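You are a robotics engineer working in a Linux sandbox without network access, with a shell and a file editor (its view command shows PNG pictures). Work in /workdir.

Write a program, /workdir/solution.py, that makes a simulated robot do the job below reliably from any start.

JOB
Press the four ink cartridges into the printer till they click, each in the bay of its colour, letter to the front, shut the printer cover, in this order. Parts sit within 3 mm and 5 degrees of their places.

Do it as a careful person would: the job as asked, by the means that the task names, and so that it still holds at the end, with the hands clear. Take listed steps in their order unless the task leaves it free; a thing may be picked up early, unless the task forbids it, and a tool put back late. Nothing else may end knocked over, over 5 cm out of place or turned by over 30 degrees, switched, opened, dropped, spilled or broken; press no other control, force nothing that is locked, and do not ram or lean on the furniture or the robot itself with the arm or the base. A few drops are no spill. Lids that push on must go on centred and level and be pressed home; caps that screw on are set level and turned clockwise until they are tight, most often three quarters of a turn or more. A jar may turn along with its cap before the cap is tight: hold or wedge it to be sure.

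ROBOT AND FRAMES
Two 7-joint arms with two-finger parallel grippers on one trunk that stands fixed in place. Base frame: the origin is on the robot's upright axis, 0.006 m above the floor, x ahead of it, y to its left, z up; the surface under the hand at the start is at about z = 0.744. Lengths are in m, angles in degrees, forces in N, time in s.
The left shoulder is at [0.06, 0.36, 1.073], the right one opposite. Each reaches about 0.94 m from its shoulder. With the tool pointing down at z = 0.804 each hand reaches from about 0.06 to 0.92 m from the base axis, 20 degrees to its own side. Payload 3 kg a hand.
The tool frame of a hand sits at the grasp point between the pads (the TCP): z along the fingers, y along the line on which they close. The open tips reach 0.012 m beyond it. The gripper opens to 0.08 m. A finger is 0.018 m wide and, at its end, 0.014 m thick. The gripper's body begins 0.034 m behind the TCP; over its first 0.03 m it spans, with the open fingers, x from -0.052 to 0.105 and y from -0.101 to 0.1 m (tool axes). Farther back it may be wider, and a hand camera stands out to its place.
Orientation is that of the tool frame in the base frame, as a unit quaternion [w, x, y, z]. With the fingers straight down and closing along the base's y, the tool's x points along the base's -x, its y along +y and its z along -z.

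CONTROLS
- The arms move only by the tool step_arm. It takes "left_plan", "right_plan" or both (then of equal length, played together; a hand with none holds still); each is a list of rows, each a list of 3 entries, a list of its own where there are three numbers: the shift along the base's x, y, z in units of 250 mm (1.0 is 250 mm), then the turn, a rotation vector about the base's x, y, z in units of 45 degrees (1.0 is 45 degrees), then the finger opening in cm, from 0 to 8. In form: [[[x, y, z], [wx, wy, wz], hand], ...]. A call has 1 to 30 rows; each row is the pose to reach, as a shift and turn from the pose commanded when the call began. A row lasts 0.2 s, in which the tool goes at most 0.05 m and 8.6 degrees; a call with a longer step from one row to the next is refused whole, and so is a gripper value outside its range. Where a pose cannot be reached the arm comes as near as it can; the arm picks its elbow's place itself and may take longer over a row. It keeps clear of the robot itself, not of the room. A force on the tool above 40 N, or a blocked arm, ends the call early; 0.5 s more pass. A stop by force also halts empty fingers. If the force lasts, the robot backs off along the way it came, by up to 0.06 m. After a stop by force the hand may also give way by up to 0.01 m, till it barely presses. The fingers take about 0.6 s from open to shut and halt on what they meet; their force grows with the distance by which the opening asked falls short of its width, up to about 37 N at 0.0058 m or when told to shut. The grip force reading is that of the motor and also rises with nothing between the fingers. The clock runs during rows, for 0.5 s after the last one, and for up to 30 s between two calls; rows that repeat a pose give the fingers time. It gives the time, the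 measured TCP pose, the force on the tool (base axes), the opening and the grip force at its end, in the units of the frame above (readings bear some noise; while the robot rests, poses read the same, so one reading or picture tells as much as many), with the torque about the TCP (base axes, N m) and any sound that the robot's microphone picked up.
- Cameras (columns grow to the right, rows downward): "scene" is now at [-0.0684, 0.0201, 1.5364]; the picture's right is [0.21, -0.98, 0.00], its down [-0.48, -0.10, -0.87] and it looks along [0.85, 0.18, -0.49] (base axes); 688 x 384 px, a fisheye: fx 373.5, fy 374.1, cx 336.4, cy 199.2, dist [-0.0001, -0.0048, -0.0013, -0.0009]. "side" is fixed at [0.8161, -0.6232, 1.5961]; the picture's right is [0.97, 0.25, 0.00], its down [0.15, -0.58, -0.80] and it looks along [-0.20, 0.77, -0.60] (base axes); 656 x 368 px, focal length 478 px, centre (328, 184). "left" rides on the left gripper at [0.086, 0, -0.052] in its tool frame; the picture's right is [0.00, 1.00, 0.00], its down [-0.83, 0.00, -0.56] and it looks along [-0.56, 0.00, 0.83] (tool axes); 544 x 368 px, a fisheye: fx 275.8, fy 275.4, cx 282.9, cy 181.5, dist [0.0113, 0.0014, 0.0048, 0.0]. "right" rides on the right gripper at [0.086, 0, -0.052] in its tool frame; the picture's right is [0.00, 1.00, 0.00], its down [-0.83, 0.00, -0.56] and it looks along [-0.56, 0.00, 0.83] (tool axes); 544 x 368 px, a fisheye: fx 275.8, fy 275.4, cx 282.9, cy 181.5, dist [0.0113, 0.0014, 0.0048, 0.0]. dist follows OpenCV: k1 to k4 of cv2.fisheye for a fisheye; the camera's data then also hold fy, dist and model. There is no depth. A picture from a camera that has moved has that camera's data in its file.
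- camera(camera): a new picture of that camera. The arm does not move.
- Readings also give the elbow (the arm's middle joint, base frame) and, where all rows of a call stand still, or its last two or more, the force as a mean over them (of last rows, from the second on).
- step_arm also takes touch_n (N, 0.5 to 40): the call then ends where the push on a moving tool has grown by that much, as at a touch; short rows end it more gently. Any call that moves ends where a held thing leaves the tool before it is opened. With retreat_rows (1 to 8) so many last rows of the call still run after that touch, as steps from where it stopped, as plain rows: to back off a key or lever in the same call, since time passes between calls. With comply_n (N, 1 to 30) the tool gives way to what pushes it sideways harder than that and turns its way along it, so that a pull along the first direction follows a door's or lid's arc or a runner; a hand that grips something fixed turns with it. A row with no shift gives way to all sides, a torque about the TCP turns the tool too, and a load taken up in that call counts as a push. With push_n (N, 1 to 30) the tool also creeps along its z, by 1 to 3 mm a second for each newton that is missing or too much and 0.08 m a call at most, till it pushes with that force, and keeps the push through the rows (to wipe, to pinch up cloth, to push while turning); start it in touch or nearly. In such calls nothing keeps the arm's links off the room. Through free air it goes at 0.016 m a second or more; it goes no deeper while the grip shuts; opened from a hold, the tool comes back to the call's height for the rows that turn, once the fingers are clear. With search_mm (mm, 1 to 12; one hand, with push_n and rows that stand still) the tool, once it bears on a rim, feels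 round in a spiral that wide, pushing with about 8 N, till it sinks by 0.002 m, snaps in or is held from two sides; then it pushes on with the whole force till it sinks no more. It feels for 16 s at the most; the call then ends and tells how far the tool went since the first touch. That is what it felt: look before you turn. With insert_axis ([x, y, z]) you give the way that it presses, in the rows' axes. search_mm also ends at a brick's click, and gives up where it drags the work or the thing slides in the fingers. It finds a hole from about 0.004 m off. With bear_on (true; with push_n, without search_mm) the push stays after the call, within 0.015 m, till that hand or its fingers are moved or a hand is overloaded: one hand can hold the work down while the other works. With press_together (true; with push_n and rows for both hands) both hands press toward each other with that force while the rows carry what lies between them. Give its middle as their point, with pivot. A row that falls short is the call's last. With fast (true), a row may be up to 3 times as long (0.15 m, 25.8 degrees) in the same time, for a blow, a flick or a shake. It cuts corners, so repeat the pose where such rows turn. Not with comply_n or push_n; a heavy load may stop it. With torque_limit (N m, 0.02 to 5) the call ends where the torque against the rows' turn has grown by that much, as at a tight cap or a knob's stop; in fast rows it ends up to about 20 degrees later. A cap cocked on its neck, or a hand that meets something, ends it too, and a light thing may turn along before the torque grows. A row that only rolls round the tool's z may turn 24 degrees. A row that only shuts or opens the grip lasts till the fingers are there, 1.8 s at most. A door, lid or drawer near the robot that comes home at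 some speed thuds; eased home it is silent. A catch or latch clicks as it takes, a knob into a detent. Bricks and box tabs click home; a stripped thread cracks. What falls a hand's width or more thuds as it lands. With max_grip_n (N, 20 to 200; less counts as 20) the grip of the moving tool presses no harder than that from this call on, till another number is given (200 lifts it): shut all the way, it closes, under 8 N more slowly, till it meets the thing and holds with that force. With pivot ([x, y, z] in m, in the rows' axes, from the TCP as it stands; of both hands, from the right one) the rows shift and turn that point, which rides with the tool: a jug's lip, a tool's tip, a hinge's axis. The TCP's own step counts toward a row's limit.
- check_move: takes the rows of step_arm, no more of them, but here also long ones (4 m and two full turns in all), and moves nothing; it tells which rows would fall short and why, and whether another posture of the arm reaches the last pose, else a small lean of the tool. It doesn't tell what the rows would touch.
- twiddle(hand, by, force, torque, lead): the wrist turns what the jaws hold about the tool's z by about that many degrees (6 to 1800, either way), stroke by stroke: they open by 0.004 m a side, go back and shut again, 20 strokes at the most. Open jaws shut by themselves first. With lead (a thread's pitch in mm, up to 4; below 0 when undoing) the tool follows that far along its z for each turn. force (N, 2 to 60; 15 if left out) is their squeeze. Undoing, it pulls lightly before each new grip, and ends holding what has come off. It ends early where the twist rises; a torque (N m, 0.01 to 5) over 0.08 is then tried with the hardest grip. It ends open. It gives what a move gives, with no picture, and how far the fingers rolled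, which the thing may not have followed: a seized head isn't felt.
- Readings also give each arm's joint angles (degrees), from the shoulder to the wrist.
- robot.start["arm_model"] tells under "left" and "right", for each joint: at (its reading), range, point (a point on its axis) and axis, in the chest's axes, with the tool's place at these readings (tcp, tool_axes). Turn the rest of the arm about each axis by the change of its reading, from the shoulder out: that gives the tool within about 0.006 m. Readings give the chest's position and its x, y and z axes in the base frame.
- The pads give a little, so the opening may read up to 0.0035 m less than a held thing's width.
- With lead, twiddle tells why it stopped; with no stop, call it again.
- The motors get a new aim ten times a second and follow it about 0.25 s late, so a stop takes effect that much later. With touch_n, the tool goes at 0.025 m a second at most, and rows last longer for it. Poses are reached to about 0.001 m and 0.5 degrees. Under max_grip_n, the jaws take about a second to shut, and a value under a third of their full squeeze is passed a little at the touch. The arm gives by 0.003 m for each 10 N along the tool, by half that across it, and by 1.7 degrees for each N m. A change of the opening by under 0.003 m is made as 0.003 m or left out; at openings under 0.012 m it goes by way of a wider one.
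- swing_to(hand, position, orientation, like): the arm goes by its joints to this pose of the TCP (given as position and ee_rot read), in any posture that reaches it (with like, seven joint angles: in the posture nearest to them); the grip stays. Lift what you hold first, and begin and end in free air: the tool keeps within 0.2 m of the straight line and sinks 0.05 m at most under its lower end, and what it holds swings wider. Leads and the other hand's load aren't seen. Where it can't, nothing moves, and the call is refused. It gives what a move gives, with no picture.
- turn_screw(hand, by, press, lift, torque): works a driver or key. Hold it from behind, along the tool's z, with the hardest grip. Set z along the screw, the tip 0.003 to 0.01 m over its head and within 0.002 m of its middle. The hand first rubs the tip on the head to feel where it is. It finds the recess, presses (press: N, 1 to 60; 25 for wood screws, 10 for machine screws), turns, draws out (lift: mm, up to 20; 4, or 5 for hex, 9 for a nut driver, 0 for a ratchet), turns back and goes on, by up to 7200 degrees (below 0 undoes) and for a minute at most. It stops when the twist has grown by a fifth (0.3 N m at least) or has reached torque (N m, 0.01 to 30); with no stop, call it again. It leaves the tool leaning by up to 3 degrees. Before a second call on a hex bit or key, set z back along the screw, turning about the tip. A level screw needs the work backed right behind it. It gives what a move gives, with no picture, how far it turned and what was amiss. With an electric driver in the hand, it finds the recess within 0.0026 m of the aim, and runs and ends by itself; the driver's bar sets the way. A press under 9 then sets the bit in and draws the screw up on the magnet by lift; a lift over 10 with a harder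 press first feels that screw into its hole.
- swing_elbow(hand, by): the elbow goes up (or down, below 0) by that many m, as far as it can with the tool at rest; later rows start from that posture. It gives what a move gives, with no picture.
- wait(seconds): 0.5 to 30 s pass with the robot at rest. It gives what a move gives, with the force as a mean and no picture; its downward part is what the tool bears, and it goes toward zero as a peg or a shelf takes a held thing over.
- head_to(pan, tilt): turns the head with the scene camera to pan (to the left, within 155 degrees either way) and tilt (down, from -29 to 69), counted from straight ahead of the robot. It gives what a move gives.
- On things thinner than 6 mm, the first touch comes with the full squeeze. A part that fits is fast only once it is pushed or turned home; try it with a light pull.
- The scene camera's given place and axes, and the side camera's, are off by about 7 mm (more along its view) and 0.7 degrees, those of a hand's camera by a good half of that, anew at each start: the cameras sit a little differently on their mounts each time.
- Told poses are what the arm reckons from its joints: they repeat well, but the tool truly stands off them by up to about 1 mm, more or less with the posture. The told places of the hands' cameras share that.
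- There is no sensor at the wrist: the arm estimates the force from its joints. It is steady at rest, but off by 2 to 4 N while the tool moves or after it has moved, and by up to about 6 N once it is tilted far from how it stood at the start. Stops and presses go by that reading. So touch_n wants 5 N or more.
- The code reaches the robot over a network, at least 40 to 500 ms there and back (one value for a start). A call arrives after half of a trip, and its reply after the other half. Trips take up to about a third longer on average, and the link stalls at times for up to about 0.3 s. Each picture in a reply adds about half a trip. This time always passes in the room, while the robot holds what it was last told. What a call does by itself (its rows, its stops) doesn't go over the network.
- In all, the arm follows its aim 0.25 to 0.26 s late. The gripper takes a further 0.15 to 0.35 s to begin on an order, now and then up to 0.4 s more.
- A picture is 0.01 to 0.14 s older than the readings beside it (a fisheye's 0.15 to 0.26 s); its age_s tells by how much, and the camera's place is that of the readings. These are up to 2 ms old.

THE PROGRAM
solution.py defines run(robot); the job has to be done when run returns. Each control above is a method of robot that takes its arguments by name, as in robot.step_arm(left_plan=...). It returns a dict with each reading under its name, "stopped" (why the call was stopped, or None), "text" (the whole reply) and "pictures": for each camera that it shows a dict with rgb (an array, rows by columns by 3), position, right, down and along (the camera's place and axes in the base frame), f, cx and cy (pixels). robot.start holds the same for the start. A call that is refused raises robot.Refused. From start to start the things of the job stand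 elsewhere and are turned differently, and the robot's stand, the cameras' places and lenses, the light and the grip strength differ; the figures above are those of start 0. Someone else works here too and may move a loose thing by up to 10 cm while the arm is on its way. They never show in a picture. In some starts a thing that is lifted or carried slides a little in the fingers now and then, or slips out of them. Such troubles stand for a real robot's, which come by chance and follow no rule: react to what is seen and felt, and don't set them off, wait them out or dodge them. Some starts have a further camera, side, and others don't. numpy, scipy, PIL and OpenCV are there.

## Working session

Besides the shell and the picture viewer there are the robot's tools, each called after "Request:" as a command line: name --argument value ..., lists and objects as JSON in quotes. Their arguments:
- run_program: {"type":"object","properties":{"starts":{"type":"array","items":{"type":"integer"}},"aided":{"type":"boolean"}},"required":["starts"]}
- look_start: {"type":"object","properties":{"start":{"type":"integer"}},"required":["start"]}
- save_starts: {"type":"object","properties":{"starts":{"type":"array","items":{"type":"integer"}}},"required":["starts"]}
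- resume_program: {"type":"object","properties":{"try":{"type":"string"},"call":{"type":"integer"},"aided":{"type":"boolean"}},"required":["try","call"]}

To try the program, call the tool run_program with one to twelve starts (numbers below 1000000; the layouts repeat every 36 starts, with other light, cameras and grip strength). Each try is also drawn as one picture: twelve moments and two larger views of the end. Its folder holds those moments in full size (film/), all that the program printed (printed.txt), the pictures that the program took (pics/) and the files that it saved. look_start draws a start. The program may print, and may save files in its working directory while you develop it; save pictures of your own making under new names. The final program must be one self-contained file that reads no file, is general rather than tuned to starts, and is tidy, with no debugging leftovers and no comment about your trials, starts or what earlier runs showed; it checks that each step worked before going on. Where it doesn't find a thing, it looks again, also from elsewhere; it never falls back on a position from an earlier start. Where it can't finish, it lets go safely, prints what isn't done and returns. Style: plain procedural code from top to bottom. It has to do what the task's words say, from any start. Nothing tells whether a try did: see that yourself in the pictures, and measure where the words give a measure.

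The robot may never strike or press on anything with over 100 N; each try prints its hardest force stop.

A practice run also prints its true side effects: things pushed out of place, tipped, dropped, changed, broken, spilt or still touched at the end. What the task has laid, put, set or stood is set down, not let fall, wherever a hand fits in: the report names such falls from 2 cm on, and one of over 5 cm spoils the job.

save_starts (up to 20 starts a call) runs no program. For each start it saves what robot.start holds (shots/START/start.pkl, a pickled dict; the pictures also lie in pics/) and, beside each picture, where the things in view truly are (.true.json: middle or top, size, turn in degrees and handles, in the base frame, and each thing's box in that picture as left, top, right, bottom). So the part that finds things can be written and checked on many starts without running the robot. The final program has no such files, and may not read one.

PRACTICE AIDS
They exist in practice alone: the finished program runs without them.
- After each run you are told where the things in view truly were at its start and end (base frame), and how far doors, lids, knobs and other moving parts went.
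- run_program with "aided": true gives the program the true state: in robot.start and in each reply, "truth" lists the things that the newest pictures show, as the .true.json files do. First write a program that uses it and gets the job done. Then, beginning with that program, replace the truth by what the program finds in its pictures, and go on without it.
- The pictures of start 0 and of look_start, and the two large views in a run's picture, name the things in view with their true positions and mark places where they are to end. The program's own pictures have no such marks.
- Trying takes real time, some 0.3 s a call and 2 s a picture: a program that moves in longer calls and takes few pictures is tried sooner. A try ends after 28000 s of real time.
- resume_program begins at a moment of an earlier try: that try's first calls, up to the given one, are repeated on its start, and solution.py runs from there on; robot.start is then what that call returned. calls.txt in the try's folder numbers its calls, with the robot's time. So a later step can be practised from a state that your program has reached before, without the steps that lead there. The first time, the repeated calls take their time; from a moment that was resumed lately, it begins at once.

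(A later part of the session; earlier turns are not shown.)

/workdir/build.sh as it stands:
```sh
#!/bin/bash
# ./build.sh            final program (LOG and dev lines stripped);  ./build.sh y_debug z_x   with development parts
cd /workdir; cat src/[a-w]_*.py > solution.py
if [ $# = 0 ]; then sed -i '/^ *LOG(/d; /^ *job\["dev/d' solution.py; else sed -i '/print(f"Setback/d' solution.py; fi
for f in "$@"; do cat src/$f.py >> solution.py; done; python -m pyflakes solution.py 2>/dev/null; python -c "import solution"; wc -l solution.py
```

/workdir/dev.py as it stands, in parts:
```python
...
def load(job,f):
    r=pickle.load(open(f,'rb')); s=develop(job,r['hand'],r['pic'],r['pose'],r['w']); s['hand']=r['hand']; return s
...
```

```bash
cd /workdir && sed -n 480,930p solution.py
```

```text
@functools.cache
def cartridge_edges(colour, side_up=False):
    """The body's silhouette, the white letter plate on its front and the white label on its top.

    A wide face that is turned up to the light shows its own outline too; otherwise the label counts thrice.
    """
    rims = np.vstack([rectangle(side * HALF, HALF, side, INK[colour], rim=True) for side in (X, -X, Y, -Y, Z, -Z)])
    rims[:, 2] = np.maximum(rims[:, 2], CHAMFER - HALF[2])
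    beside_label = (rims[:, 2] > HALF[2] - 0.003) & (rims[:, 0] > -0.007)
    paper = np.maximum(-INK[colour], -0.2)
    plate = rectangle([-HALF[0], 0, 0.015], [0, 0.0064, 0.0064], -X, paper)
    label = rectangle([LABEL_MIDDLE, 0, HALF[2]], [0.0127, 0.0065, 0], Z, paper)
    faces = [rectangle(side * HALF, HALF, side, INK[colour], either_way=True) for side in (Y, -Y)]
    return np.vstack([rims[~beside_label], plate, label, *(faces if side_up else [label, label])])


def cartridge_marks(colour):
    """Short lines from which label, letter plate, chip and key rib stretch away, as far as they show on this colour."""
    paper, rib = np.maximum(-INK[colour], -0.2) * (0.4 if colour == "black" else 1), BAY_Y[colour] / 8
    marks = [edge([-0.005, -0.003, HALF[2]], [-0.005, 0.003, HALF[2]], X, Z, paper),
             edge([-HALF[0], -0.004, 0.006], [-HALF[0], 0.004, 0.006], Z, -X, paper)] * 3
    if colour != "yellow":
        marks.append(edge([HALF[0], -0.003, -0.002], [HALF[0], 0.003, -0.002], Z, X, paper))
    if colour != "black":
        marks += [edge([0.0235, rib, -0.005], [0.026, rib, -0.005], -Z, side, INK[colour]) for side in (Y, -Y)]
    return np.vstack(marks)


def colours_at(shot, pose, points):
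    return sample(shot["rgb"], project(shot, place(pose, points))[None], 1)[0]


def right_way_round(shots, colour, pose):
    """The pose, or one with the same silhouette if that agrees clearly better."""
    alike = [pose] + [(pose[0], pose[1] @ flip) for flip in FLIPS[1:]]
    edges, gaps = cartridge_marks(colour), np.linspace(0.006, 0.03, 10)
    if upright(pose[1]):
        edges, gaps = cartridge_edges(colour), [0.003]
    return max(alike, key=lambda other: 5 * (other is pose) + sum(
        agreement(shots, edges, other[0][None], other[1], gap)[0] for gap in gaps))


def barcode_behind(shots, pose):
    """An upright pose, turned round about its label if the barcode darkens the front end of that."""
    barcode = grid(np.linspace(0.01, 0.017, 6), np.linspace(-0.004, 0.004, 7), [HALF[2]])
    return min([pose, compose(pose, (2 * LABEL_MIDDLE * X, turn(Z, 180)))],
               key=lambda other: sum(colours_at(shot, other, barcode).mean() for shot in shots))


def desk_height(job):
    return job["printer"][0][2] - HINGE_HEIGHT


def half_height(axes):
    return np.abs(axes[2]) @ HALF


def is_ink(rgb, colour):
    """Which of these picture colours are those of the cartridge's plastic."""
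    bright = rgb @ BRIGHT
    strengths = {name: rgb @ weights / (0.2 + bright) for name, weights in INK.items()}
    strongest = np.max(list(strengths.values()), 0)
    if colour == "black":
        return (strongest < 0.2) & (bright < 0.55)
    return (strongest > 0.16) & (strengths[colour] == strongest)


def roughness(shot, pose):
    """How uneven the colour of a cartridge's upturned wide face looks; 1 if that is not in sight."""
    side = np.sign(pose[1][2, 1])
    if side * unit(local(pose, shot["camera"][0]))[1] < 0.35:
        return 1.0
    points = grid(np.linspace(-0.7, 0.7, 6), [side], np.linspace(-0.7, 0.7, 7)) * HALF
    bright = (colours_at(shot, pose, points) @ BRIGHT).reshape(6, 7)
    return max(np.diff(bright, 2, axis).std() for axis in (0, 1)) / (bright.mean() + 0.1)


def likeness(shots, colour, pose):
    """From 0 to 1: whether the colour fills a cartridge's outline and ends there."""
    edges, inside, outside = cartridge_edges(colour), [], []
    for shot in shots:
        rims = visible(shot, pose, edges[edges[:, 12] > 0])
        if len(rims):
            inward = rims[:, 3:6] - rims[:, 6:9]
            inner, outer = (colours_at(shot, pose, rims[:, :3] + by * inward) for by in (0.002, -0.0025))
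            inside.append(is_ink(inner, colour).mean())
            outside.append((is_ink(outer, colour) & (outer @ BRIGHT < 1.3 * inner @ BRIGHT)).mean())
    return min(1, np.mean(inside) / 0.7) * (1 - 0.5 * np.mean(outside)) if inside else 0.0


def outline_edges(colour, axes):
    """The edges that place a resting cartridge before it is known which way round it is."""
    edges = cartridge_edges(colour, on_its_side(axes))
    return edges if on_its_side(axes) or upright(axes) else edges[edges[:, 12] > 0]


def views_of(shots, pose):
    """The nearest pictures, all by one camera, that show most of a cartridge."""
    views = [shot for shot in shots if in_picture(shot, place(pose, grid(*[(-1, 0, 1)] * 3) * HALF)).mean() > 0.8]
    views.sort(key=lambda shot: np.linalg.norm(shot["camera"][0] - pose[0]))
    return [shot for shot in views if shot["hand"] == views[0]["hand"]][:4]


def refine_resting(shots, colour, pose, reach):
    """Fit a cartridge within reach of a guess of known height and slant. Returns its pose and a merit from 0 to 1."""
    shots, outline = views_of(shots, pose), outline_edges(colour, pose[1])
    if not shots:
        return pose, 0.0
    steps = np.linspace(-reach, reach, int(reach / 0.0008))
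    pose, = best_poses(shots, outline[::2], pose[0] + grid(steps, steps, [0]),
                       turned(pose[1], Z, range(-12, 13, 4)), 0.003)
    upward = pose[1][2] ** 2
    spread = np.r_[0.006 - (0.0058 if on_its_side(pose[1]) else 0.005) * upward, 0.1 + 8 * upward]
    pixels = np.clip(0.8 / np.linalg.norm(shots[0]["camera"][0] - pose[0]), 3, 6)
    pose = right_way_round(shots, colour, fit(shots, outline, pose, spread, (pixels, 2))[0])
    pose = barcode_behind(shots, pose) if upright(pose[1]) else pose
    pose, support = fit(shots, cartridge_edges(colour, on_its_side(pose[1])), pose, spread, (pixels, 2.5, 2))
    if on_its_side(pose[1]):
        support *= np.interp(min(roughness(shot, pose) for shot in shots), [0.15, 0.4], [1, 0.3])
    return pose, support * likeness(views_of(shots, pose), colour, pose)


def refine_propped(shots, colour, pose):
    """The same for a cartridge that may lie on something or lean against it, at any height and slant."""
    views, outline, alike = views_of(shots, pose), outline_edges(colour, pose[1]), [pose[1]]
    if on_its_side(pose[1]):
        alike = [pose[1] @ axes for flip in FLIPS for axes in turned(flip, Y, (0, 90))]
    for step in (0.005, 0.004, 0.0025):
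        slants = [turn(axis, 2500 * step) @ axes for axis in grid(*[(-1, 0, 1)] * 3) for axes in alike]
        pose, = best_poses(views, outline[::2], pose[0] + 0.7 * step * grid(*[range(-2, 3)] * 3), slants, step)
        alike = [pose[1]]
    pose, _ = fit(views, outline, pose, [0.005] * 3 + [8] * 3, (3, 2, 2))
    return refine_resting(views, colour, pose, 0.0025)


def desk_spots(job, colour):
    """Places on the desk where a cartridge may be."""
    spots = grid(np.arange(DESK_FRONT + 0.01, 0.125, 0.005), np.arange(-0.36, 0.7, 0.005), [-HINGE_HEIGHT])
    for middle, half in FIXTURES:
        spots = spots[np.any(np.abs(spots - middle) > half + 0.012, 1)]
    spots = place(job["printer"], spots)
    others = [pose[0] for other, pose in job["cartridges"].items() if other != colour]
    for position in others + job["ruled out"][colour]:
        spots = spots[apart(spots, position) > 0.014]
    return spots


def guesses(shots, colour, middles, rests):
    """The likeliest rough poses of a cartridge that has one of these middles and rests in one of these ways."""
    side = on_its_side(rests[0])
    middles = middles[inked(shots, middles, colour) & (plain(shots, middles) | ~side)]
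    orientations = [axes for rest in rests for axes in turned(rest, Z, range(0, 180 if side else 360, 15))]
    return best_poses(shots, outline_edges(colour, rests[0])[::3], middles, orientations, 0.005, 3)


def plausibility(job, pose):
    """From 0 to 1: less for an unsteady pose, and where the dark, lettered devices can be taken for a cartridge."""
    borne = -0.006 < pose[0][2] - half_height(pose[1]) - desk_height(job) < 0.028
    usual = on_its_side(pose[1]) or upright(pose[1])
    at_devices = np.all(np.abs(local(job["printer"], pose[0]) - DEVICES[0]) < DEVICES[1] + 0.03)
    return borne * (1 if usual else 0.75) * (0.5 if at_devices else 1)


def find_cartridge(job, shots, colour, spots):
    """The likeliest pose of a cartridge at these spots, level or else propped up, and its merit."""
    found, lying = [], turn(X, 90)
    for rest in (np.eye(3), lying, turn(Y, 90), turn(X, 180)):
        height = half_height(rest) + 0.7 * HOLDER_FLOOR * (rest[2, 2] == 1)
        for guess in guesses(shots, colour, spots + height * Z, [rest]):
            pose, merit = refine_resting(shots, colour, guess, 0.005)
            found.append((pose, merit * plausibility(job, pose)))
    if all(merit < 0.62 for _, merit in found):
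        slants = [turn(axis, 22) @ lying for axis in grid(range(-2, 3), range(-2, 3), [0]) if axis @ axis < 5]
        leans = [turn(axis, 15) for axis in (X, -X, Y, -Y, 2 * X, -2 * X)]
        for rests, height in ((slants, 0.016), (slants, 0.026), (slants, 0.036), (leans, 0.036)):
            for guess in guesses(shots, colour, spots + height * Z, rests):
                pose, merit = refine_propped(shots, colour, guess)
                found.append((pose, 0.85 * merit * plausibility(job, pose)))
    return max(found, key=lambda result: result[1], default=(None, 0.0))


def find_held(shot, colour, held):
    """The pose in the tool's frame of a held cartridge, which may have slid or turned between the pads, or None."""
    view = dict(shot, camera=compose(invert(shot["tool"]), shot["camera"]))
    edges = cartridge_edges(colour, colour == "black" and on_its_side(shot["tool"][1] @ held[1]))
    steps, closing = np.arange(-0.015, 0.0151, 0.0015), np.abs(held[1][1])
    rough, found = [held], []
    for spin in turned(np.eye(3), Y, range(-36, 37, 12)):
        rough += best_poses([view], edges[::2], spin @ held[0] + grid(steps, [0], steps),
                             turned(spin @ held[1], Y, (-4, 0, 4)), 0.002)
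    for guess in rough:
        pose, support = fit([view], edges, right_way_round([view], colour, guess),
                            np.r_[0.005 - 0.003 * closing, 1 + 8 * closing], (4, 3, 2, 2, 2))
        merit = support * likeness([shot], colour, compose(shot["tool"], pose))
        change = 10 * np.linalg.norm(pose[0] - held[0]) + np.linalg.norm(turn_vector(pose[1] @ held[1].T)) / 70
        found.append((pose, merit, merit - min(change, 0.18 if closing[1] > 0.7 else 0.5)))
    pose, merit, _ = max(found, key=lambda result: result[2])
    return pose if merit > 0.3 else None


def cluttered(shots, points):
    """Which points no picture shows against the bare desk, so that something may stand there."""
    free = np.zeros(len(points), bool)
    for shot in shots:
        free |= sample(shot["bare"], project(shot, points)[None])[0] > 0.5
    return ~free


# ---------------------------------------------------------------- keeping clear

def box_points(low, high):
    """Points on the surface of a box."""
    points = grid(*[np.linspace(a, b, int(abs(b - a) / 0.014) + 2) for a, b in zip(low, high)])
    return points[np.any(np.isclose(points, low) | np.isclose(points, high), 1)]


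@functools.cache
def hand_points(opening):
    """Points on the hand in the tool frame: body, plug box, camera, its stalk, wrist and fingers."""
    boxes = [([-0.022, -0.103, -0.12], [0.022, 0.103, -0.034]), ([-0.052, -0.035, -0.09], [-0.025, 0.035, -0.044]),
             ([0.075, -0.02, -0.085], [0.107, 0.02, -0.05]), ([0.025, -0.01, -0.1], [0.075, 0.01, -0.075]),
             ([-0.06, -0.06, -0.25], [0.06, 0.06, -0.12])]
    for side in (1, -1):
        inner = side * opening / 2
        boxes += [([-0.009, inner, -0.006], [0.009, inner + side * 0.014, TIP]),
                  ([-0.009, inner + side * 0.01, -0.02], [0.009, inner + side * 0.02, -0.012]),
                  ([-0.009, inner + side * 0.015, -0.034], [0.009, inner + side * 0.026, -0.021])]
    return np.vstack([box_points(low, high) for low, high in boxes])


def laden_hand_points(opening, held):
    """The same, with points on the cartridge if the hand holds one."""
    return np.vstack([hand_points(opening), place(held, box_points(-HALF, HALF))]) if held else hand_points(opening)


def cover_pose(job, angle):
    """The cover's frame: the printer's, turned with the cover, which reaches out along its -x."""
    return compose(job["printer"], (np.zeros(3), turn(Y, angle)))


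def obstacles(job, spared=None, margin=0.008):
    """Boxes to keep out of, as pairs of a pose and half sizes: fixtures, desk, cover and cartridges."""
    boxes = [(compose(job["printer"], (middle, np.eye(3))), half + margin) for middle, half in FIXTURES]
    boxes.append((shifted(job["printer"], -(HINGE_HEIGHT + 0.1) * Z), [1, 1, 0.101]))
    for angle in job["cover"]:
        boxes.append((compose(cover_pose(job, angle), ([-TAB_LENGTH / 2, 0, 0], np.eye(3))), [0.095, 0.15, 0.016]))
    return boxes + [(pose, HALF + 0.001) for colour, pose in job["cartridges"].items() if colour != spared]


def is_clear(boxes, points):
    return not any(np.all(np.abs(local(pose, points)) < half, -1).any() for pose, half in boxes)


def parking_pose(job, hand):
    return shoulder(job, hand) + [0.57, 0.13 * SIDE[hand], 0.09], turn(Z, -90 * SIDE[hand]) @ DOWN


def can_take(job, hand, poses, points, boxes):
    """Which tool poses the arm reaches with these points of the hand, and its wrist, clear of boxes and robot."""
    angles, joints, good = arm_postures(job, hand, poses)
    other_hand = shifted(parking_pose(job, "left" if hand == "right" else "right"), 0.19 * Z), [0.08, 0.12, 0.21]
    boxes = [*boxes, other_hand, ((job["chest"], np.eye(3)), [0.13, 0.42, 0.1])]
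    wide = [(pose, np.add(half, 0.06)) for pose, half in boxes]
    for k in np.flatnonzero(good):
        good[k] = is_clear(boxes, place(poses[k], points)) and is_clear(wide, joints[k, 3:])
    return good, angles


def round_the_front(job, poses):
    """The same way, bent so that it leads along the printer's front, and climbs there, instead of across its top."""
    first, last = local(job["printer"], [poses[0][0], poses[-1][0]])
    front, crest = min(-0.28, max(first[0], last[0])), last[2] + 0.7 * max(0, last[2] - first[2])
    corners = place(job["printer"], [first, [front, first[1], first[2]], [front, last[1], crest], last])
    return [(np.array([(1 - t) ** 3, 3 * t * (1 - t) ** 2, 3 * t ** 2 * (1 - t), t ** 3]) @ corners, axes)
            for t, (_, axes) in zip(np.linspace(0, 1, len(poses)), poses)]


def route(job, hand, start, goal, points, boxes):
    """Row poses that go up, across and down to the goal without touching anything, or None."""
    heights = (-0.06, 0.008, 0.04, 0.08, 0.14, 0.22) if job["held"] else (0.008, 0.04, 0.08, 0.14, 0.22, -0.055)
    for bent, height in itertools.product((bool(job["held"]), not job["held"]), heights):
        ends = [shifted(pose, max(0, job["printer"][0][2] + height - place(pose, points)[:, 2].min()) * Z)
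                for pose in (start, goal)]
        across = [ends[0], *swinging(job, hand, *ends)]
        rows = [start]
        for pose in [*(round_the_front(job, across) if bent else across), goal]:
            rows += straight(rows[-1], pose, 0.2)
        good, angles = can_take(job, hand, rows[1:], points, boxes)
        if good[2:].all() and np.all(np.abs(np.diff(angles[:, 6])) < 150):
            return rows[1:]
    return None


def go(job, hand, goal):
    """Take the hand, and what it holds, through free air to the goal, and bring the elbow up if it has drifted."""
    points = laden_hand_points(max(job["opening"][hand], round(grip_width(job, hand), 2)), job["held"])
    start = job["aim"][hand]
    rows = route(job, hand, start, goal, points, obstacles(job)) if job["printer"] else swinging(job, hand, start, goal)
    if rows is None:
        raise Trouble(f"no free way for the {hand} hand")
    job["out"] = hand
    stopped = follow(job, hand, rows)
    if abs(np.prod(np.sin(np.radians(joint_angles(job, hand)[1:3])))) > 0.25:
        note(job, job["robot"].swing_elbow(hand=hand, by=0.3))
    if stopped:
        raise Trouble(f"the {hand} hand was stopped on its way ({stopped})")


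def park(job, hand):
    """Take the empty hand out of the way, and unwind the arm there."""
    pose = parking_pose(job, hand)
    if abs(joint_angles(job, hand)[0]) < 150:
        go(job, hand, pose)
    else:
        lift(job, hand, pose[0][2] - job["aim"][hand][0][2], 0.15)
    angles = arm_postures(job, hand, [pose])[0][0]
    if np.abs(joint_angles(job, hand) - angles).max() > 25:
        x, y, z, w = Rotation.from_matrix(pose[1]).as_quat().tolist()
        job["robot"].swing_to(hand=hand, position=pose[0].tolist(), orientation=[w, x, y, z], like=angles.tolist())
        settle(job, hand)
    job["out"] = None


def travel(job, hand, goal):
    """Go to the goal, after parking the other hand, or this one if its shoulder has wound round."""
    if job["out"] and (job["out"] != hand or (abs(joint_angles(job, hand)[2]) > 90 and not job["held"])):
        park(job, job["out"])
    go(job, hand, goal)


def viewpoint(job, hand, target, height):
    """A tool pose within reach whose camera looks at the target from that far above it, or None."""
    bearing = turn(Z, heading(target - shoulder(job, hand)))
    poses = []
    for back in np.arange(0.2 * height, 0.5, 0.03):
        axes = bearing @ turn(Y, 22 - np.degrees(np.arctan2(back, height))) @ DOWN
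        poses.append((target + height * Z - back * bearing[:, 0] - axes @ LENS, axes))
    good, _ = can_take(job, hand, poses, hand_points(0.08), obstacles(job) if job["printer"] else [])
    return poses[good.argmax()] if good.any() else None


# ---------------------------------------------------------------- looking round

def desk_view(shot, whole=False):
    """The picture with masks of the bare desk and of plain things; unless whole, it ends above the fingers."""
    rgb = shot["rgb"] if whole else shot["rgb"][:int(project(shot, place(shot["tool"], [0.009, 0.04, TIP]))[1])]
    bright = rgb.mean(2)
    pale = (bright > 0.55) & (np.ptp(rgb, axis=2) < 0.15)
    smooth = cv2.morphologyEx(bright, cv2.MORPH_GRADIENT, np.ones((3, 3))) < 0.1
    even = cv2.morphologyEx(cv2.blur(bright, (3, 3)), cv2.MORPH_GRADIENT, np.ones((15, 15))) < 0.04 + 0.12 * bright
    return dict(shot, rgb=rgb, plain=np.float32(even & ~pale),
                bare=cv2.morphologyEx(np.float32(smooth & pale), cv2.MORPH_OPEN, np.ones((15, 15))))


def find_printer(job):
    """Find the carriage from high up, then measure it from close by."""
    park(job, "left")
    to_label = CARRIAGE + [LABEL_X, BAY_Y["magenta"], 0], np.eye(3)
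    for x, y in ((0.7, -0.25), (0.7, -0.1), (0.7, -0.4), (0.55, -0.25), (0.85, -0.25)):
        job["printer"] = None
        pose = viewpoint(job, "right", np.array([x, y, DESK + 0.1]), 0.36)
        if pose is None:
            continue
        travel(job, "right", pose)
        shots = [photograph(job, "right")]
        label, support = find_carriage(shots[0]) if calibrate(job, "right", shots) else (None, 0)
        if support < 0.6:
            continue
        job["printer"] = compose(label, invert(to_label))
        for height in (0.1, 0.025):
            travel(job, "right", compose(job["printer"], ([-0.085, CARRIAGE[1], height], DOWN)))
            shots.append(photograph(job, "right"))
        calibrate(job, "right", shots)
        label, support = fit(shots[1:], carriage_edges(), label, [0.01] * 3 + [0.05, 0.05, 5], (8, 5, 3, 2, 2))
        if support > 0.6:
            job["printer"] = place(label, -to_label[0]), turn(Z, heading(label[1][:, 0]))
            return
    job["printer"] = None
    raise Trouble("the printer's carriage was not found")


def survey(job, targets, height):
    """Pictures of places on the desk, given in the printer's frame, each by the nearer hand."""
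    shots = {hand: [] for hand in SIDE}
    for x, y in targets:
        hand = "left" if y > 0.1 else "right"
        pose = viewpoint(job, hand, place(job["printer"], [x, y, -HINGE_HEIGHT]), height)
        if pose:
            job["opening"][hand] = 0.08
            travel(job, hand, pose)
            shots[hand].append(photograph(job, hand))
    if shots["left"] and not calibrate(job, "left", shots["left"]):
        raise Trouble("the left camera does not see the fingers")
    return [desk_view(shot) for hand in SIDE for shot in shots[hand]]


def look_for(job, colours):
    """Find these cartridges, looking from ever more places. A doubtful find counts only for want of a better one."""
    near = [(-0.12, 0.4), (-0.12, 0.23), (-0.25, 0.27), (-0.38, 0.3)]
    wide = [(-0.05, -0.28), (-0.36, -0.22), (-0.34, 0.0), (-0.38, 0.2), (-0.38, 0.42), (-0.36, 0.6),
            (-0.12, 0.55), (-0.16, 0.32), (0.08, 0.3)]
    doubtful, job["shots"] = {}, []
    for targets, height in ((near, 0.28), (wide, 0.32)):
        missing = [colour for colour in reversed(colours) if colour not in job["cartridges"]]
        if missing:
            job["shots"] += survey(job, targets, height)
        for colour in missing:
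            pose, merit = find_cartridge(job, job["shots"], colour, desk_spots(job, colour))
            if merit > 0.34:
                (job["cartridges"] if merit > 0.5 else doubtful)[colour] = pose
    job["cartridges"] = doubtful | job["cartridges"]


# ---------------------------------------------------------------- choosing grips

def bay_pose(job, colour, depth):
    """The pose of a cartridge whose foot is this deep in its bay."""
    return compose(job["printer"], (CARRIAGE + [0, BAY_Y[colour], HALF[2] - depth], np.eye(3)))


def fits_bay(hand, held):
    """Whether the right hand has the cartridge by the top of its wide faces, letter toward the camera."""
    return (hand == "right" and np.all(np.abs(turn_vector(held[1] @ DOWN)) < [4, 15, 4])
            and np.all(np.abs(place(held, HALF[2] * Z) + 0.001 * Z) < [0.012, 0.003, 0.0065]))


def opening_for(held):
    return round(min(0.08, 2.4 * np.abs(held[1][1]) @ HALF + 0.006), 3)


def grips(job, pose, skews):
    """Ways to take a resting cartridge from an upturned face: the tool pose, the quarter turn to give it, and a cost.

    The hand may lean about the line on which it shuts. The skews are pairs of a twist and a tilt of that line.
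    """
    found, rises = [], np.abs(pose[1][2])
    for upward, closing, lengthwise in itertools.permutations(range(3)):
        if rises[upward] < 0.3 or closing == rises.argmax():
            continue
        up, top = pose[1][:, upward] * np.sign(pose[1][2, upward]), HALF[upward]
        fingers, higher_finger = [0.009, HALF[closing] + 0.023, TIP], [0.009, -HALF[closing], TIP]
        for sign, lean, (twist, tilt) in itertools.product((1, -1), range(-54, 55, 6), skews):
            across = turn(up, twist) @ pose[1][:, closing] * sign
            axes = np.stack([np.cross(up, across), across, -up], 1) @ turn(X, tilt) @ turn(Y, lean)
            if axes[2, 2] > -0.5:
                continue
            lowest = 0.002 + max(np.abs(up @ axes) @ fingers - top,
                                 (np.abs(axes[2]) @ fingers + desk_height(job) - pose[0][2]) / up[2])
            highest = top - 0.003 + np.abs(up @ axes) @ higher_finger
```

```bash
cd /workdir && sed -n 930,1353p solution.py
```

```text
            highest = top - 0.003 + np.abs(up @ axes) @ higher_finger
            heights = {max(lowest, top - depth) for depth in (0.004, 0.014) if max(lowest, top - depth) < highest}
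            cost = abs(lean) / 150 + abs(twist) / (20 if up[2] > 0.95 else 6) + abs(tilt) / 7 + abs(across[2])
            for height in heights:
                found.append(((pose[0] + height * up, axes), 0, cost + 20 * (height - top)))
            roll = -90 * np.sign(lean) * (abs(lean) > 20 and not twist)
            if heights and roll and moves_left(turn(across, roll) @ pose[1]) < moves_left(pose[1]):
                end = pose[0] + (HALF[lengthwise] - 0.013) * np.sign(lean) * np.cross(across, up)
                found.append(((end + min(heights) * up, axes), roll, cost))
    return found


def hovering(tool, pose):
    """Where the hand hovers over its grip on a resting cartridge: up along its faces, or along the pads if steeper."""
    across = min(nearest_axis(pose[1], tool[1][:, 1]), tool[1][:, 1], key=lambda axis: abs(axis[2]))
    return shifted(tool, HOVER * unit(Z - across[2] * across))


def clutter_cost(job, tool, opening):
    """A measure of how much of the hand may be among other things on the desk."""
    points = hand_points(opening)
    points = place(tool, points[points[:, 2] < -0.035])
    over_desk = local(job["printer"], points)[:, 0] > DESK_FRONT + 0.02
    points = points[over_desk & (points[:, 2] < desk_height(job) + 0.08)]
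    below = points * [1, 1, 0] + desk_height(job) * Z
    cost = 0.02 * (cluttered(job["shots"], points) & cluttered(job["shots"], below)).sum()
    tips = place(tool, grid((-0.009, 0.009), (-opening / 2 - 0.014, opening / 2 + 0.014), [TIP]))
    return cost + 0.1 * (cluttered(job["shots"], tips) & (tips[:, 2] < desk_height(job) + 0.025)).sum()


def free_spot(job, colour):
    """A bare place in front of the printer which both hands reach well, away from the desk's edge and the leads."""
    spots = grid(np.arange(-0.38, -0.27, 0.02), np.arange(-0.1, 0.45, 0.02), [-HINGE_HEIGHT])
    costs = 2.5 * (DESK_FRONT - spots[:, 0]) + 1.2 * np.maximum(0, spots[:, 1] - 0.24)
    spots, patch = place(job["printer"], spots), grid(*[np.arange(-0.06, 0.061, 0.02)] * 2, [0.01])
    costs += apart(spots, 0.45 * X)
    costs += cluttered(job["shots"], (spots[:, None] + patch).reshape(-1, 3)).reshape(len(spots), -1).mean(1) * 3
    others = [pose[0] for other, pose in job["cartridges"].items() if other != colour]
    for position in others + list(place(job["printer"], grid([-0.16], np.arange(-0.18, 0.19, 0.04), [0]))):
        costs += 2 * np.maximum(0, 0.15 - apart(spots, position))
    return spots[costs.argmin()]


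def resting_place(job, hand, colour, start, held, roll):
    """A pose on the free desk in which the hand, now at start, can leave the cartridge after a roll, or None.

    It best lies with its top toward the robot, and stands in line with the desk's edge so as not to tumble over that.
    """
    level = squared(start[1] @ turn(Y, roll) @ held[1], Z)
    middle = free_spot(job, colour) + half_height(level) * Z
    poses = [(middle, spun) for spun in turned(level, Z, range(0, 360, 15))]
    tools = [compose(shifted(pose, 0.004 * Z), invert(held)) for pose in poses]
    opening, boxes = opening_for(held), obstacles(job, colour)
    good, angles = can_take(job, hand, tools, hand_points(opening), boxes)
    to_robot = unit(np.array([-1, -0.6 * np.sign(middle[1]), 0]))
    axis, direction = (Z, to_robot) if moves_left(level) == 2 else (X, job["printer"][1] @ Y)
    costs = {k: clutter_cost(job, tools[k], opening) + angle_between(poses[k][1] @ axis, direction) / 150
             + awkwardness(angles[k]) + abs(angles[k, 4]) / 150 + abs(angles[k, 6] + 45) / 400
             for k in np.flatnonzero(good)}
    for k in sorted(costs, key=costs.get)[:8]:
        if route(job, hand, start, shifted(tools[k], 0.016 * Z), laden_hand_points(opening, held), boxes):
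            return poses[k]
    return None


def moves_left(axes):
    """How often a cartridge must still be picked up when it rests like this on the free desk."""
    return 2 - round(squared(axes, Z)[2, 2])


def usable_grips(job, colour, candidates):
    """Those grips that a hand reaches and has room for, as (hand, tool pose, quarter turn), the best first."""
    pose, options = job["cartridges"][colour], []
    per_move = 4 if np.linalg.norm(pose[0] - free_spot(job, colour)) < 0.06 else 1.2
    roomy, tight = obstacles(job, colour), obstacles(job, colour, 0)
    tools = [candidate[0] for candidate in candidates]
    for hand in SIDE:
        angles, _, reached = arm_postures(job, hand, tools)
        reached &= arm_postures(job, hand, [hovering(tool, pose) for tool in tools])[2]
        for (tool, roll, cost), joints in itertools.compress(zip(candidates, angles), reached):
            held = compose(invert(tool), pose)
            points = place(tool, hand_points(opening_for(held)))
            if not is_clear(tight, points) or not is_clear(roomy, place(hovering(tool, pose), hand_points(0.08))):
                continue
            for position, axes in job["failed grips"][colour]:
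                if np.linalg.norm(tool[0] - position) < 0.02 and abs(tool[1][:, 1] @ axes[:, 1]) > 0.98:
                    cost += 1.5 + 2 * np.allclose(tool[1], axes, atol=0.25)
            if not fits_bay(hand, held):
                cost += per_move * moves_left(turn(tool[1][:, 1], roll) @ pose[1])
            cost += clutter_cost(job, tool, opening_for(held)) + 1.5 * (not is_clear(roomy, points))
            cost += awkwardness(joints) + 0.05 * (hand != "right")
            options.append((cost, (hand, tool, roll)))
    return [grip for _, grip in sorted(options, key=lambda option: option[0])]


def choose_grip(job, colour):
    """The hand, the tool pose and the quarter turn that bring the cartridge nearest to its bay.

    Square grips come first. Failing a better one, any grip that gets the cartridge to the free desk will do.
    """
    pose, makeshifts = job["cartridges"][colour], []
    askew = grid((-30, -15, -7, 0, 7, 15, 30, 45), range(-42, 43, 7))
    askew = askew[np.abs(askew).sum(1) <= 45]
    for skews in [askew] if job["failed grips"][colour] else [[(0, 0)], askew]:
        for hand, tool, roll in usable_grips(job, colour, grips(job, pose, skews))[:30]:
            held, over = compose(invert(tool), pose), hovering(tool, pose)
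            if route(job, hand, job["aim"][hand], over, hand_points(0.08), obstacles(job)):
                if fits_bay(hand, held) or resting_place(job, hand, colour, over, held, roll):
                    return hand, tool, roll
                makeshifts.append((hand, tool, roll))
        if makeshifts:
            return makeshifts[0]
    raise Trouble(f"no hand can take the {colour} cartridge where it is")


# ---------------------------------------------------------------- moving cartridges

def displacement(first, second):
    """How far the faces of a cartridge in two poses are from each other, at the most."""
    return np.linalg.norm(place(first, np.diag(HALF)) - place(second, np.diag(HALF)), axis=1).max()


def look_down_at(job, hand, colour):
    """Measure a resting cartridge from the hand that hovers over it. Returns how far off it was."""
    before, shot = job["cartridges"][colour], photograph(job, hand)
    pose, merit = refine_resting([shot], colour, before, 0.016)
    pose = np.r_[pose[0][:2], before[0][2]], pose[1]
    merit += 0.12 * (displacement(pose, before) < 0.005)
    if merit < 0.6:
        spots = desk_spots(job, colour)
        spots = spots[apart(spots, before[0]) < 0.06]
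        other, other_merit = find_cartridge(job, [desk_view(shot, whole=True)], colour, spots)
        if other_merit > max(merit + 0.03, 0.4):
            pose = min([(other[0], other[1] @ flip) for flip in FLIPS], key=lambda alike: displacement(alike, before))
            pose, merit = right_way_round([shot], colour, pose) if on_its_side(pose[1]) else other, other_merit
    if merit < 0.31:
        job["ruled out"][colour].append(before[0])
        raise Trouble(f"the {colour} cartridge is no longer where it was seen")
    job["cartridges"][colour] = pose
    return displacement(pose, before)


def look_in_hand(job, hand, colour):
    """Measure how the cartridge sits between the fingers. Returns whether it was made out."""
    held = find_held(photograph(job, hand), colour, job["held"])
    job["held"] = held or job["held"]
    return held is not None


def let_go(job, hand):
    opening, job["held"] = max(opening_for(job["held"]), min(0.08, grip_width(job, hand) + 0.008)), None
    set_fingers(job, hand, opening)
    lift(job, hand, 0.045)


def pick_up(job, colour):
    """Take a cartridge and lift it. Returns the hand and the quarter turn that it is to give the cartridge."""
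    failed = job["failed grips"][colour]
    for _ in range(3):
        hand, tool, roll = choose_grip(job, colour)
        held = compose(invert(tool), job["cartridges"][colour])
        job["opening"][hand] = 0.08
        failed.append(tool)                 # it stays on the list if the hand does not get there
        travel(job, hand, hovering(tool, job["cartridges"][colour]))
        failed.pop()
        if look_down_at(job, hand, colour) < 0.007:
            break
    else:
        failed.append(tool)
        raise Trouble(f"the {colour} cartridge does not stay where it is seen")
    tool = compose(job["cartridges"][colour], invert(held))
    over = hovering(tool, job["cartridges"][colour])
    move(job, hand, over)
    set_fingers(job, hand, opening_for(held))
    held_up = lower(job, hand, tool)
    if held_up < 0.005:
        set_fingers(job, hand, 0)
    excess = grip_width(job, hand) - 2 * HALF[np.abs(held[1][1]).argmax()]
    if excess < -0.003 or grip_width(job, hand) > min(0.074, 2 * np.abs(held[1][1]) @ HALF + 0.007):
        failed.append(tool)
        set_fingers(job, hand, opening_for(held))
        raise Trouble(f"the fingers did not get hold of the {colour} cartridge")
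    failed.clear()
    job["held"] = (held[0] * [1, 0, 1], squared(held[1], Y)) if excess < 0.0015 else held
    del job["cartridges"][colour]
    if move(job, hand, shifted(over, 0.005 * Z), 0.06):
        raise Trouble(f"the hand was stopped while lifting the {colour} cartridge")
    return hand, roll


def put_on_desk(job, hand, tool):
    """Lower the hand to this pose, and beyond it until the desk is felt, and let go."""
    for beyond in (0.002, 0.006, 0.015):
        held_up = lower(job, hand, shifted(tool, -beyond * Z), 0.015)
        if held_up > 0.0012:
            break
    let_go(job, hand)


def set_down(job, hand, colour, roll):
    """Leave the held cartridge on the free desk, where it can be taken in a better grip."""
    for _ in range(3):
        planned = job["held"]
        pose = resting_place(job, hand, colour, job["aim"][hand], planned, roll)
        if pose is None:
            break
        travel(job, hand, compose(shifted(pose, 0.02 * Z), invert(planned)))
        seen, roll = look_in_hand(job, hand, colour), 0
        if np.linalg.norm(turn_vector(job["held"][1] @ planned[1].T)) < 8:
            put_on_desk(job, hand, compose(pose, invert(job["held"])))
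            if not seen:
                raise Trouble(f"the {colour} cartridge was not made out in the hand")
            job["cartridges"][colour] = pose
            return
    tool = free_spot(job, colour) + (TIP + 0.002) * Z, DOWN
    travel(job, hand, shifted(tool, 0.07 * Z))
    put_on_desk(job, hand, tool)
    raise Trouble(f"the {colour} cartridge could not be set down squarely")


def off_bay(job, colour):
    """For the held cartridge's foot: its depth in the bay and its distance from the bay's axis; and its slant."""
    pose = compose(invert(bay_pose(job, colour, 0)), compose(tool_pose(job, "right"), job["held"]))
    foot = place(pose, -HALF[2] * Z)
    return -HALF[2] - foot[2], np.linalg.norm(foot[:2]), np.linalg.norm(turn_vector(pose[1]))


def put_in_bay(job, colour):
    """Set the held cartridge into the mouth of its bay. Returns False, still holding it, if it needs another grip."""
    travel(job, "right", compose(bay_pose(job, colour, -0.05), invert(job["held"])))
    job["heard"] = ""
    lowest = place(job["printer"], CARRIAGE)[2] + SEATED + TIP + 0.001
    for _ in range(8):
        if not look_in_hand(job, "right", colour):
            break
        depth, aside, slant = off_bay(job, colour)
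        if depth > 0.004 and aside < 0.007 and slant < 7:
            let_go(job, "right")
            return True
        if not fits_bay("right", job["held"]):
            break
        over = compose(bay_pose(job, colour, -0.004), invert(job["held"]))
        if depth > -0.002:
            lift(job, "right", depth + 0.014)
        move(job, "right", (np.r_[over[0][:2], job["aim"]["right"][0][2]], over[1]))
        if -0.007 < depth < -0.002:
            lower(job, "right", (np.r_[over[0][:2], lowest], over[1]), 0.012)
            if off_bay(job, colour)[0] < 0.003:
                follow(job, "right", [job["aim"]["right"]] * 3, push_n=6, search_mm=3, insert_axis=[0, 0, -1])
        elif lower(job, "right", over) > 0.012:
            lift(job, "right", 0.03)
            raise Trouble(f"something is in the way over the {colour} bay")
    lift(job, "right", 0.06)
    return False


def stands_in_bay(job, colour):
    """Whether the cartridge's letter plate and label show it standing in its bay, at any depth."""
    job["opening"]["right"] = 0.08
    travel(job, "right", compose(bay_pose(job, colour, -0.044), (HALF[2] * Z, DOWN)))
    shot, edges = photograph(job, "right"), cartridge_edges(colour)
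    papers = edges[edges[:, 12] == 0]
    middles = np.array([bay_pose(job, colour, depth)[0] for depth in np.arange(0.002, 0.026, 0.001)])
    guess, = best_poses([shot], papers, middles, [job["printer"][1]], 0.003)
    _, support = fit([shot], papers, guess, [0.001] * 3 + [2] * 3, (4, 3, 2))
    return support > 0.7


def press(job, tool):
    """Press down with the right hand, ever more firmly, on what is home at this tool pose. Returns whether it is."""
    start = job["aim"]["right"]
    for beyond in (0.004, 0.008, 0.012, 0.016):
        stopped = move(job, "right", shifted(tool, -beyond * Z), 0.012, touch_n=34)
        height = tool_pose(job, "right")[0][2] - tool[0][2]
        clicked = "snap" in job["heard"] or "click" in job["heard"]
        if clicked or stopped:
            break
    move(job, "right", start)
    return -0.003 < height < (0.004 if clicked else 0.001)


def latch(job, colour):
    """Press a cartridge that stands in its bay until it clicks."""
    tool = compose(job["printer"], (CARRIAGE + [0, BAY_Y[colour], SEATED + TIP], DOWN))
    set_fingers(job, "right", 0)
    move(job, "right", shifted(tool, 0.025 * Z))
    if not press(job, tool):
        raise Trouble(f"the {colour} cartridge did not click into its bay")
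    job["seated"].append(colour)


# ---------------------------------------------------------------- the cover

def cover_angle(job):
    """How far the cover stands open, from the white notice on its inner face, or None if that is not to be seen."""
    notice = rectangle([-0.084, 0, -0.002], [0.036, 0.102, 0], -Z, BRIGHT)
    angles, hinge = np.arange(50, 135, 0.5), job["printer"][0][None]
    job["opening"]["right"] = 0.08
    for x, lean in ((-0.08, 8), (-0.24, 25)):
        travel(job, "right", compose(job["printer"], ([x, CARRIAGE[1], 0.21], turn(Y, -lean) @ DOWN)))
        shot = photograph(job, "right")
        scores = [agreement([shot], notice, hinge, cover_pose(job, angle)[1], 0.005)[0] for angle in angles]
        if max(scores) > 0.25 * len(notice):
            return angles[np.argmax(scores)]
    return None


def pulling(job, angle, lean):
    """Row poses in which the farther of the open fingers hooks behind the cover's top edge and brings it down."""
    first = turn(Y, angle) @ (-COVER_LENGTH * X) + 0.014 * X + turn(Y, -lean) @ (-0.022 * Z)
    begin = np.degrees(np.arctan2(first[2], -first[0]))
    rows = []
    for now in np.linspace(begin, 8, 45):
        radius = np.interp(now, [begin - 40, begin], [0.13, np.linalg.norm(first)])
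        axes = turn(Y, -lean * np.interp(now, [30, begin], [0, 1])) @ turn(Z, 90) @ DOWN
        hook = turn(Y, now) @ (-radius * X) - 0.085 * Y
        rows.append(compose(job["printer"], (hook - axes @ [0, -0.04, TIP], axes)))
    return rows


def shut_cover(job):
    """Pull the cover down and press it until it clicks. One that hides its notice is already leaning forward."""
    angle = cover_angle(job) or 75
    job["cover"] = [angle]
    for lean in range(0, 37, 6):
        rows = pulling(job, angle, lean)
        if arm_postures(job, "right", [shifted(rows[0], 0.07 * Z), *rows])[2].all():
            break
    else:
        raise Trouble("the cover is out of reach")
    travel(job, "right", shifted(rows[0], 0.07 * Z))
    if lower(job, "right", rows[0]) > 0.008:
        raise Trouble("the finger did not get behind the cover")
    job["heard"], job["cover"] = "", range(0, 131, 10)
    if follow(job, "right", rows):
        raise Trouble("the cover did not come down")
    lift(job, "right", 0.03)
    tool = compose(job["printer"], ([-0.145, 0, TIP], turn(Z, 90) @ DOWN))
    job["opening"]["right"] = 0
    move(job, "right", shifted(tool, 0.045 * Z))
    if not press(job, tool):
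        raise Trouble("the cover did not click shut")
    job["cover"] = []


# ---------------------------------------------------------------- the job

def load_cartridge(job, colour):
    """Bring a cartridge into its bay, setting it down on the way as often as it needs a better grip."""
    job["colour"] = colour
    for _ in range(5):
        hand, roll = pick_up(job, colour)
        if fits_bay(hand, job["held"]) and put_in_bay(job, colour):
            latch(job, colour)
            return
        set_down(job, hand, colour, roll)
    raise Trouble(f"the {colour} cartridge could not be brought into a good grip")


def lasting_setbacks(job):
    """The setbacks so far, as pairs of a colour and a text, but for slips, which come by chance."""
    return [(colour, text) for colour, text in job["setbacks"] if "slipped" not in text]


def load_cartridges(job):
    """Load all that are still out: those that gave no trouble first, standing before lying, outer before inner."""
    job["cartridges"] = {}
    look_for(job, [colour for colour in BAY_Y if colour not in job["seated"]])
    troubled = [colour for colour, _ in lasting_setbacks(job)]
    ranks = {colour: (troubled.count(colour), moves_left(pose[1]), -local(job["printer"], pose[0])[1])
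             for colour, pose in job["cartridges"].items()}
    for colour in sorted(ranks, key=ranks.get):
        load_cartridge(job, colour)
    for colour in BAY_Y:
        if colour not in job["seated"]:
            job["colour"], job["ruled out"][colour] = colour, []
            raise Trouble(f"the {colour} cartridge was not found")
    job["colour"] = None


def free_hand(job):
    """Raise the hand that is out, and set down what it still holds."""
    if job["out"]:
        lift(job, job["out"], np.clip(DESK + 0.21 - job["aim"][job["out"]][0][2], 0, 0.06))
    if job["held"]:
        set_down(job, job["out"], job["colour"], 0)


def recover(job):
    """After a setback: free the hand, and if that came about at a bay, see whether the cartridge is in there."""
    free_hand(job)
    colour = job["colour"]
    if colour and colour not in job["seated"] and apart(job["aim"]["right"][0], bay_pose(job, colour, 0)[0]) < 0.04:
        if stands_in_bay(job, colour):
            latch(job, colour)


def worth_going_on(job):
    """A setback that keeps coming back will not go away."""
    lasting = lasting_setbacks(job)
    return len(job["setbacks"]) < 40 and all(lasting.count(setback) < 4 for setback in lasting)


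def run(robot):
    job = new_job(robot)
    while job["cover"] and worth_going_on(job):
        try:
            recover(job)
            if not job["printer"]:
                find_printer(job)
            load_cartridges(job)
            shut_cover(job)
        except (Trouble, robot.Refused) as trouble:
            print(f"Setback: {trouble}.")
            job["setbacks"].append((job["colour"], str(trouble)))
    try:
        free_hand(job)
        park(job, job["out"] or "right")
    except (Trouble, robot.Refused) as trouble:
        print(f"Not done: the hand is not parked, as {trouble}.")
    for colour in BAY_Y:
        if colour not in job["seated"]:
            print(f"Not done: the {colour} cartridge is not in its bay.")
    print(f"Not done: the cover is not shut, as {job['setbacks'][-1][1]}." if job["cover"] else "Done.")
```

```bash
cd /workdir && ./build.sh && grep -n 'LOG\|"dev\|COVER_HALF' solution.py; awk 'length>120' solution.py | wc -l; diff solution.py keep/final_028.py; md5sum solution.py; cp solution.py keep/final_029.py; cp -r src keep/src_029
python - <<'E'
import json,glob,collections
c=collections.defaultdict(list)
for f in glob.glob('shots/*/pics/*scene*.true.json'):
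    d=json.load(open(f))
    items=d if isinstance(d,list) else d.get('things',d)
    if isinstance(items,dict): items=[dict(v,name=k) for k,v in items.items() if isinstance(v,dict)]
    for t in items:
        c[t.get('name')].append(t.get('size'))
for k,v in c.items(): print(k,len(v),v[0])
E
```

```text
1355 solution.py
0
728,729c728
<     room = HALF + (0.012 if job["held"] else 0.001)
<     return boxes + [(pose, room) for colour, pose in job["cartridges"].items() if colour != spared]
---
>     return boxes + [(pose, HALF + 0.001) for colour, pose in job["cartridges"].items() if colour != spared]
762,763c761
<     over_printer = 0.008, 0.04, 0.08, 0.14, 0.22
<     heights = (-0.1, -0.06, *over_printer) if job["held"] else (*over_printer, -0.055)
---
>     heights = (-0.06, 0.008, 0.04, 0.08, 0.14, 0.22) if job["held"] else (0.008, 0.04, 0.08, 0.14, 0.22, -0.055)
967c965
<     costs += 0.4 * apart(spots, 0.45 * X)
---
>     costs += apart(spots, 0.45 * X)
5f5d8fd56796a76347e9dbf4f1528503  solution.py
ink cartridge 180 [0.016, 0.049, 0.056]
printer cover 45 None
inkjet printer 1 [0.36, 0.26, 0.135]
```

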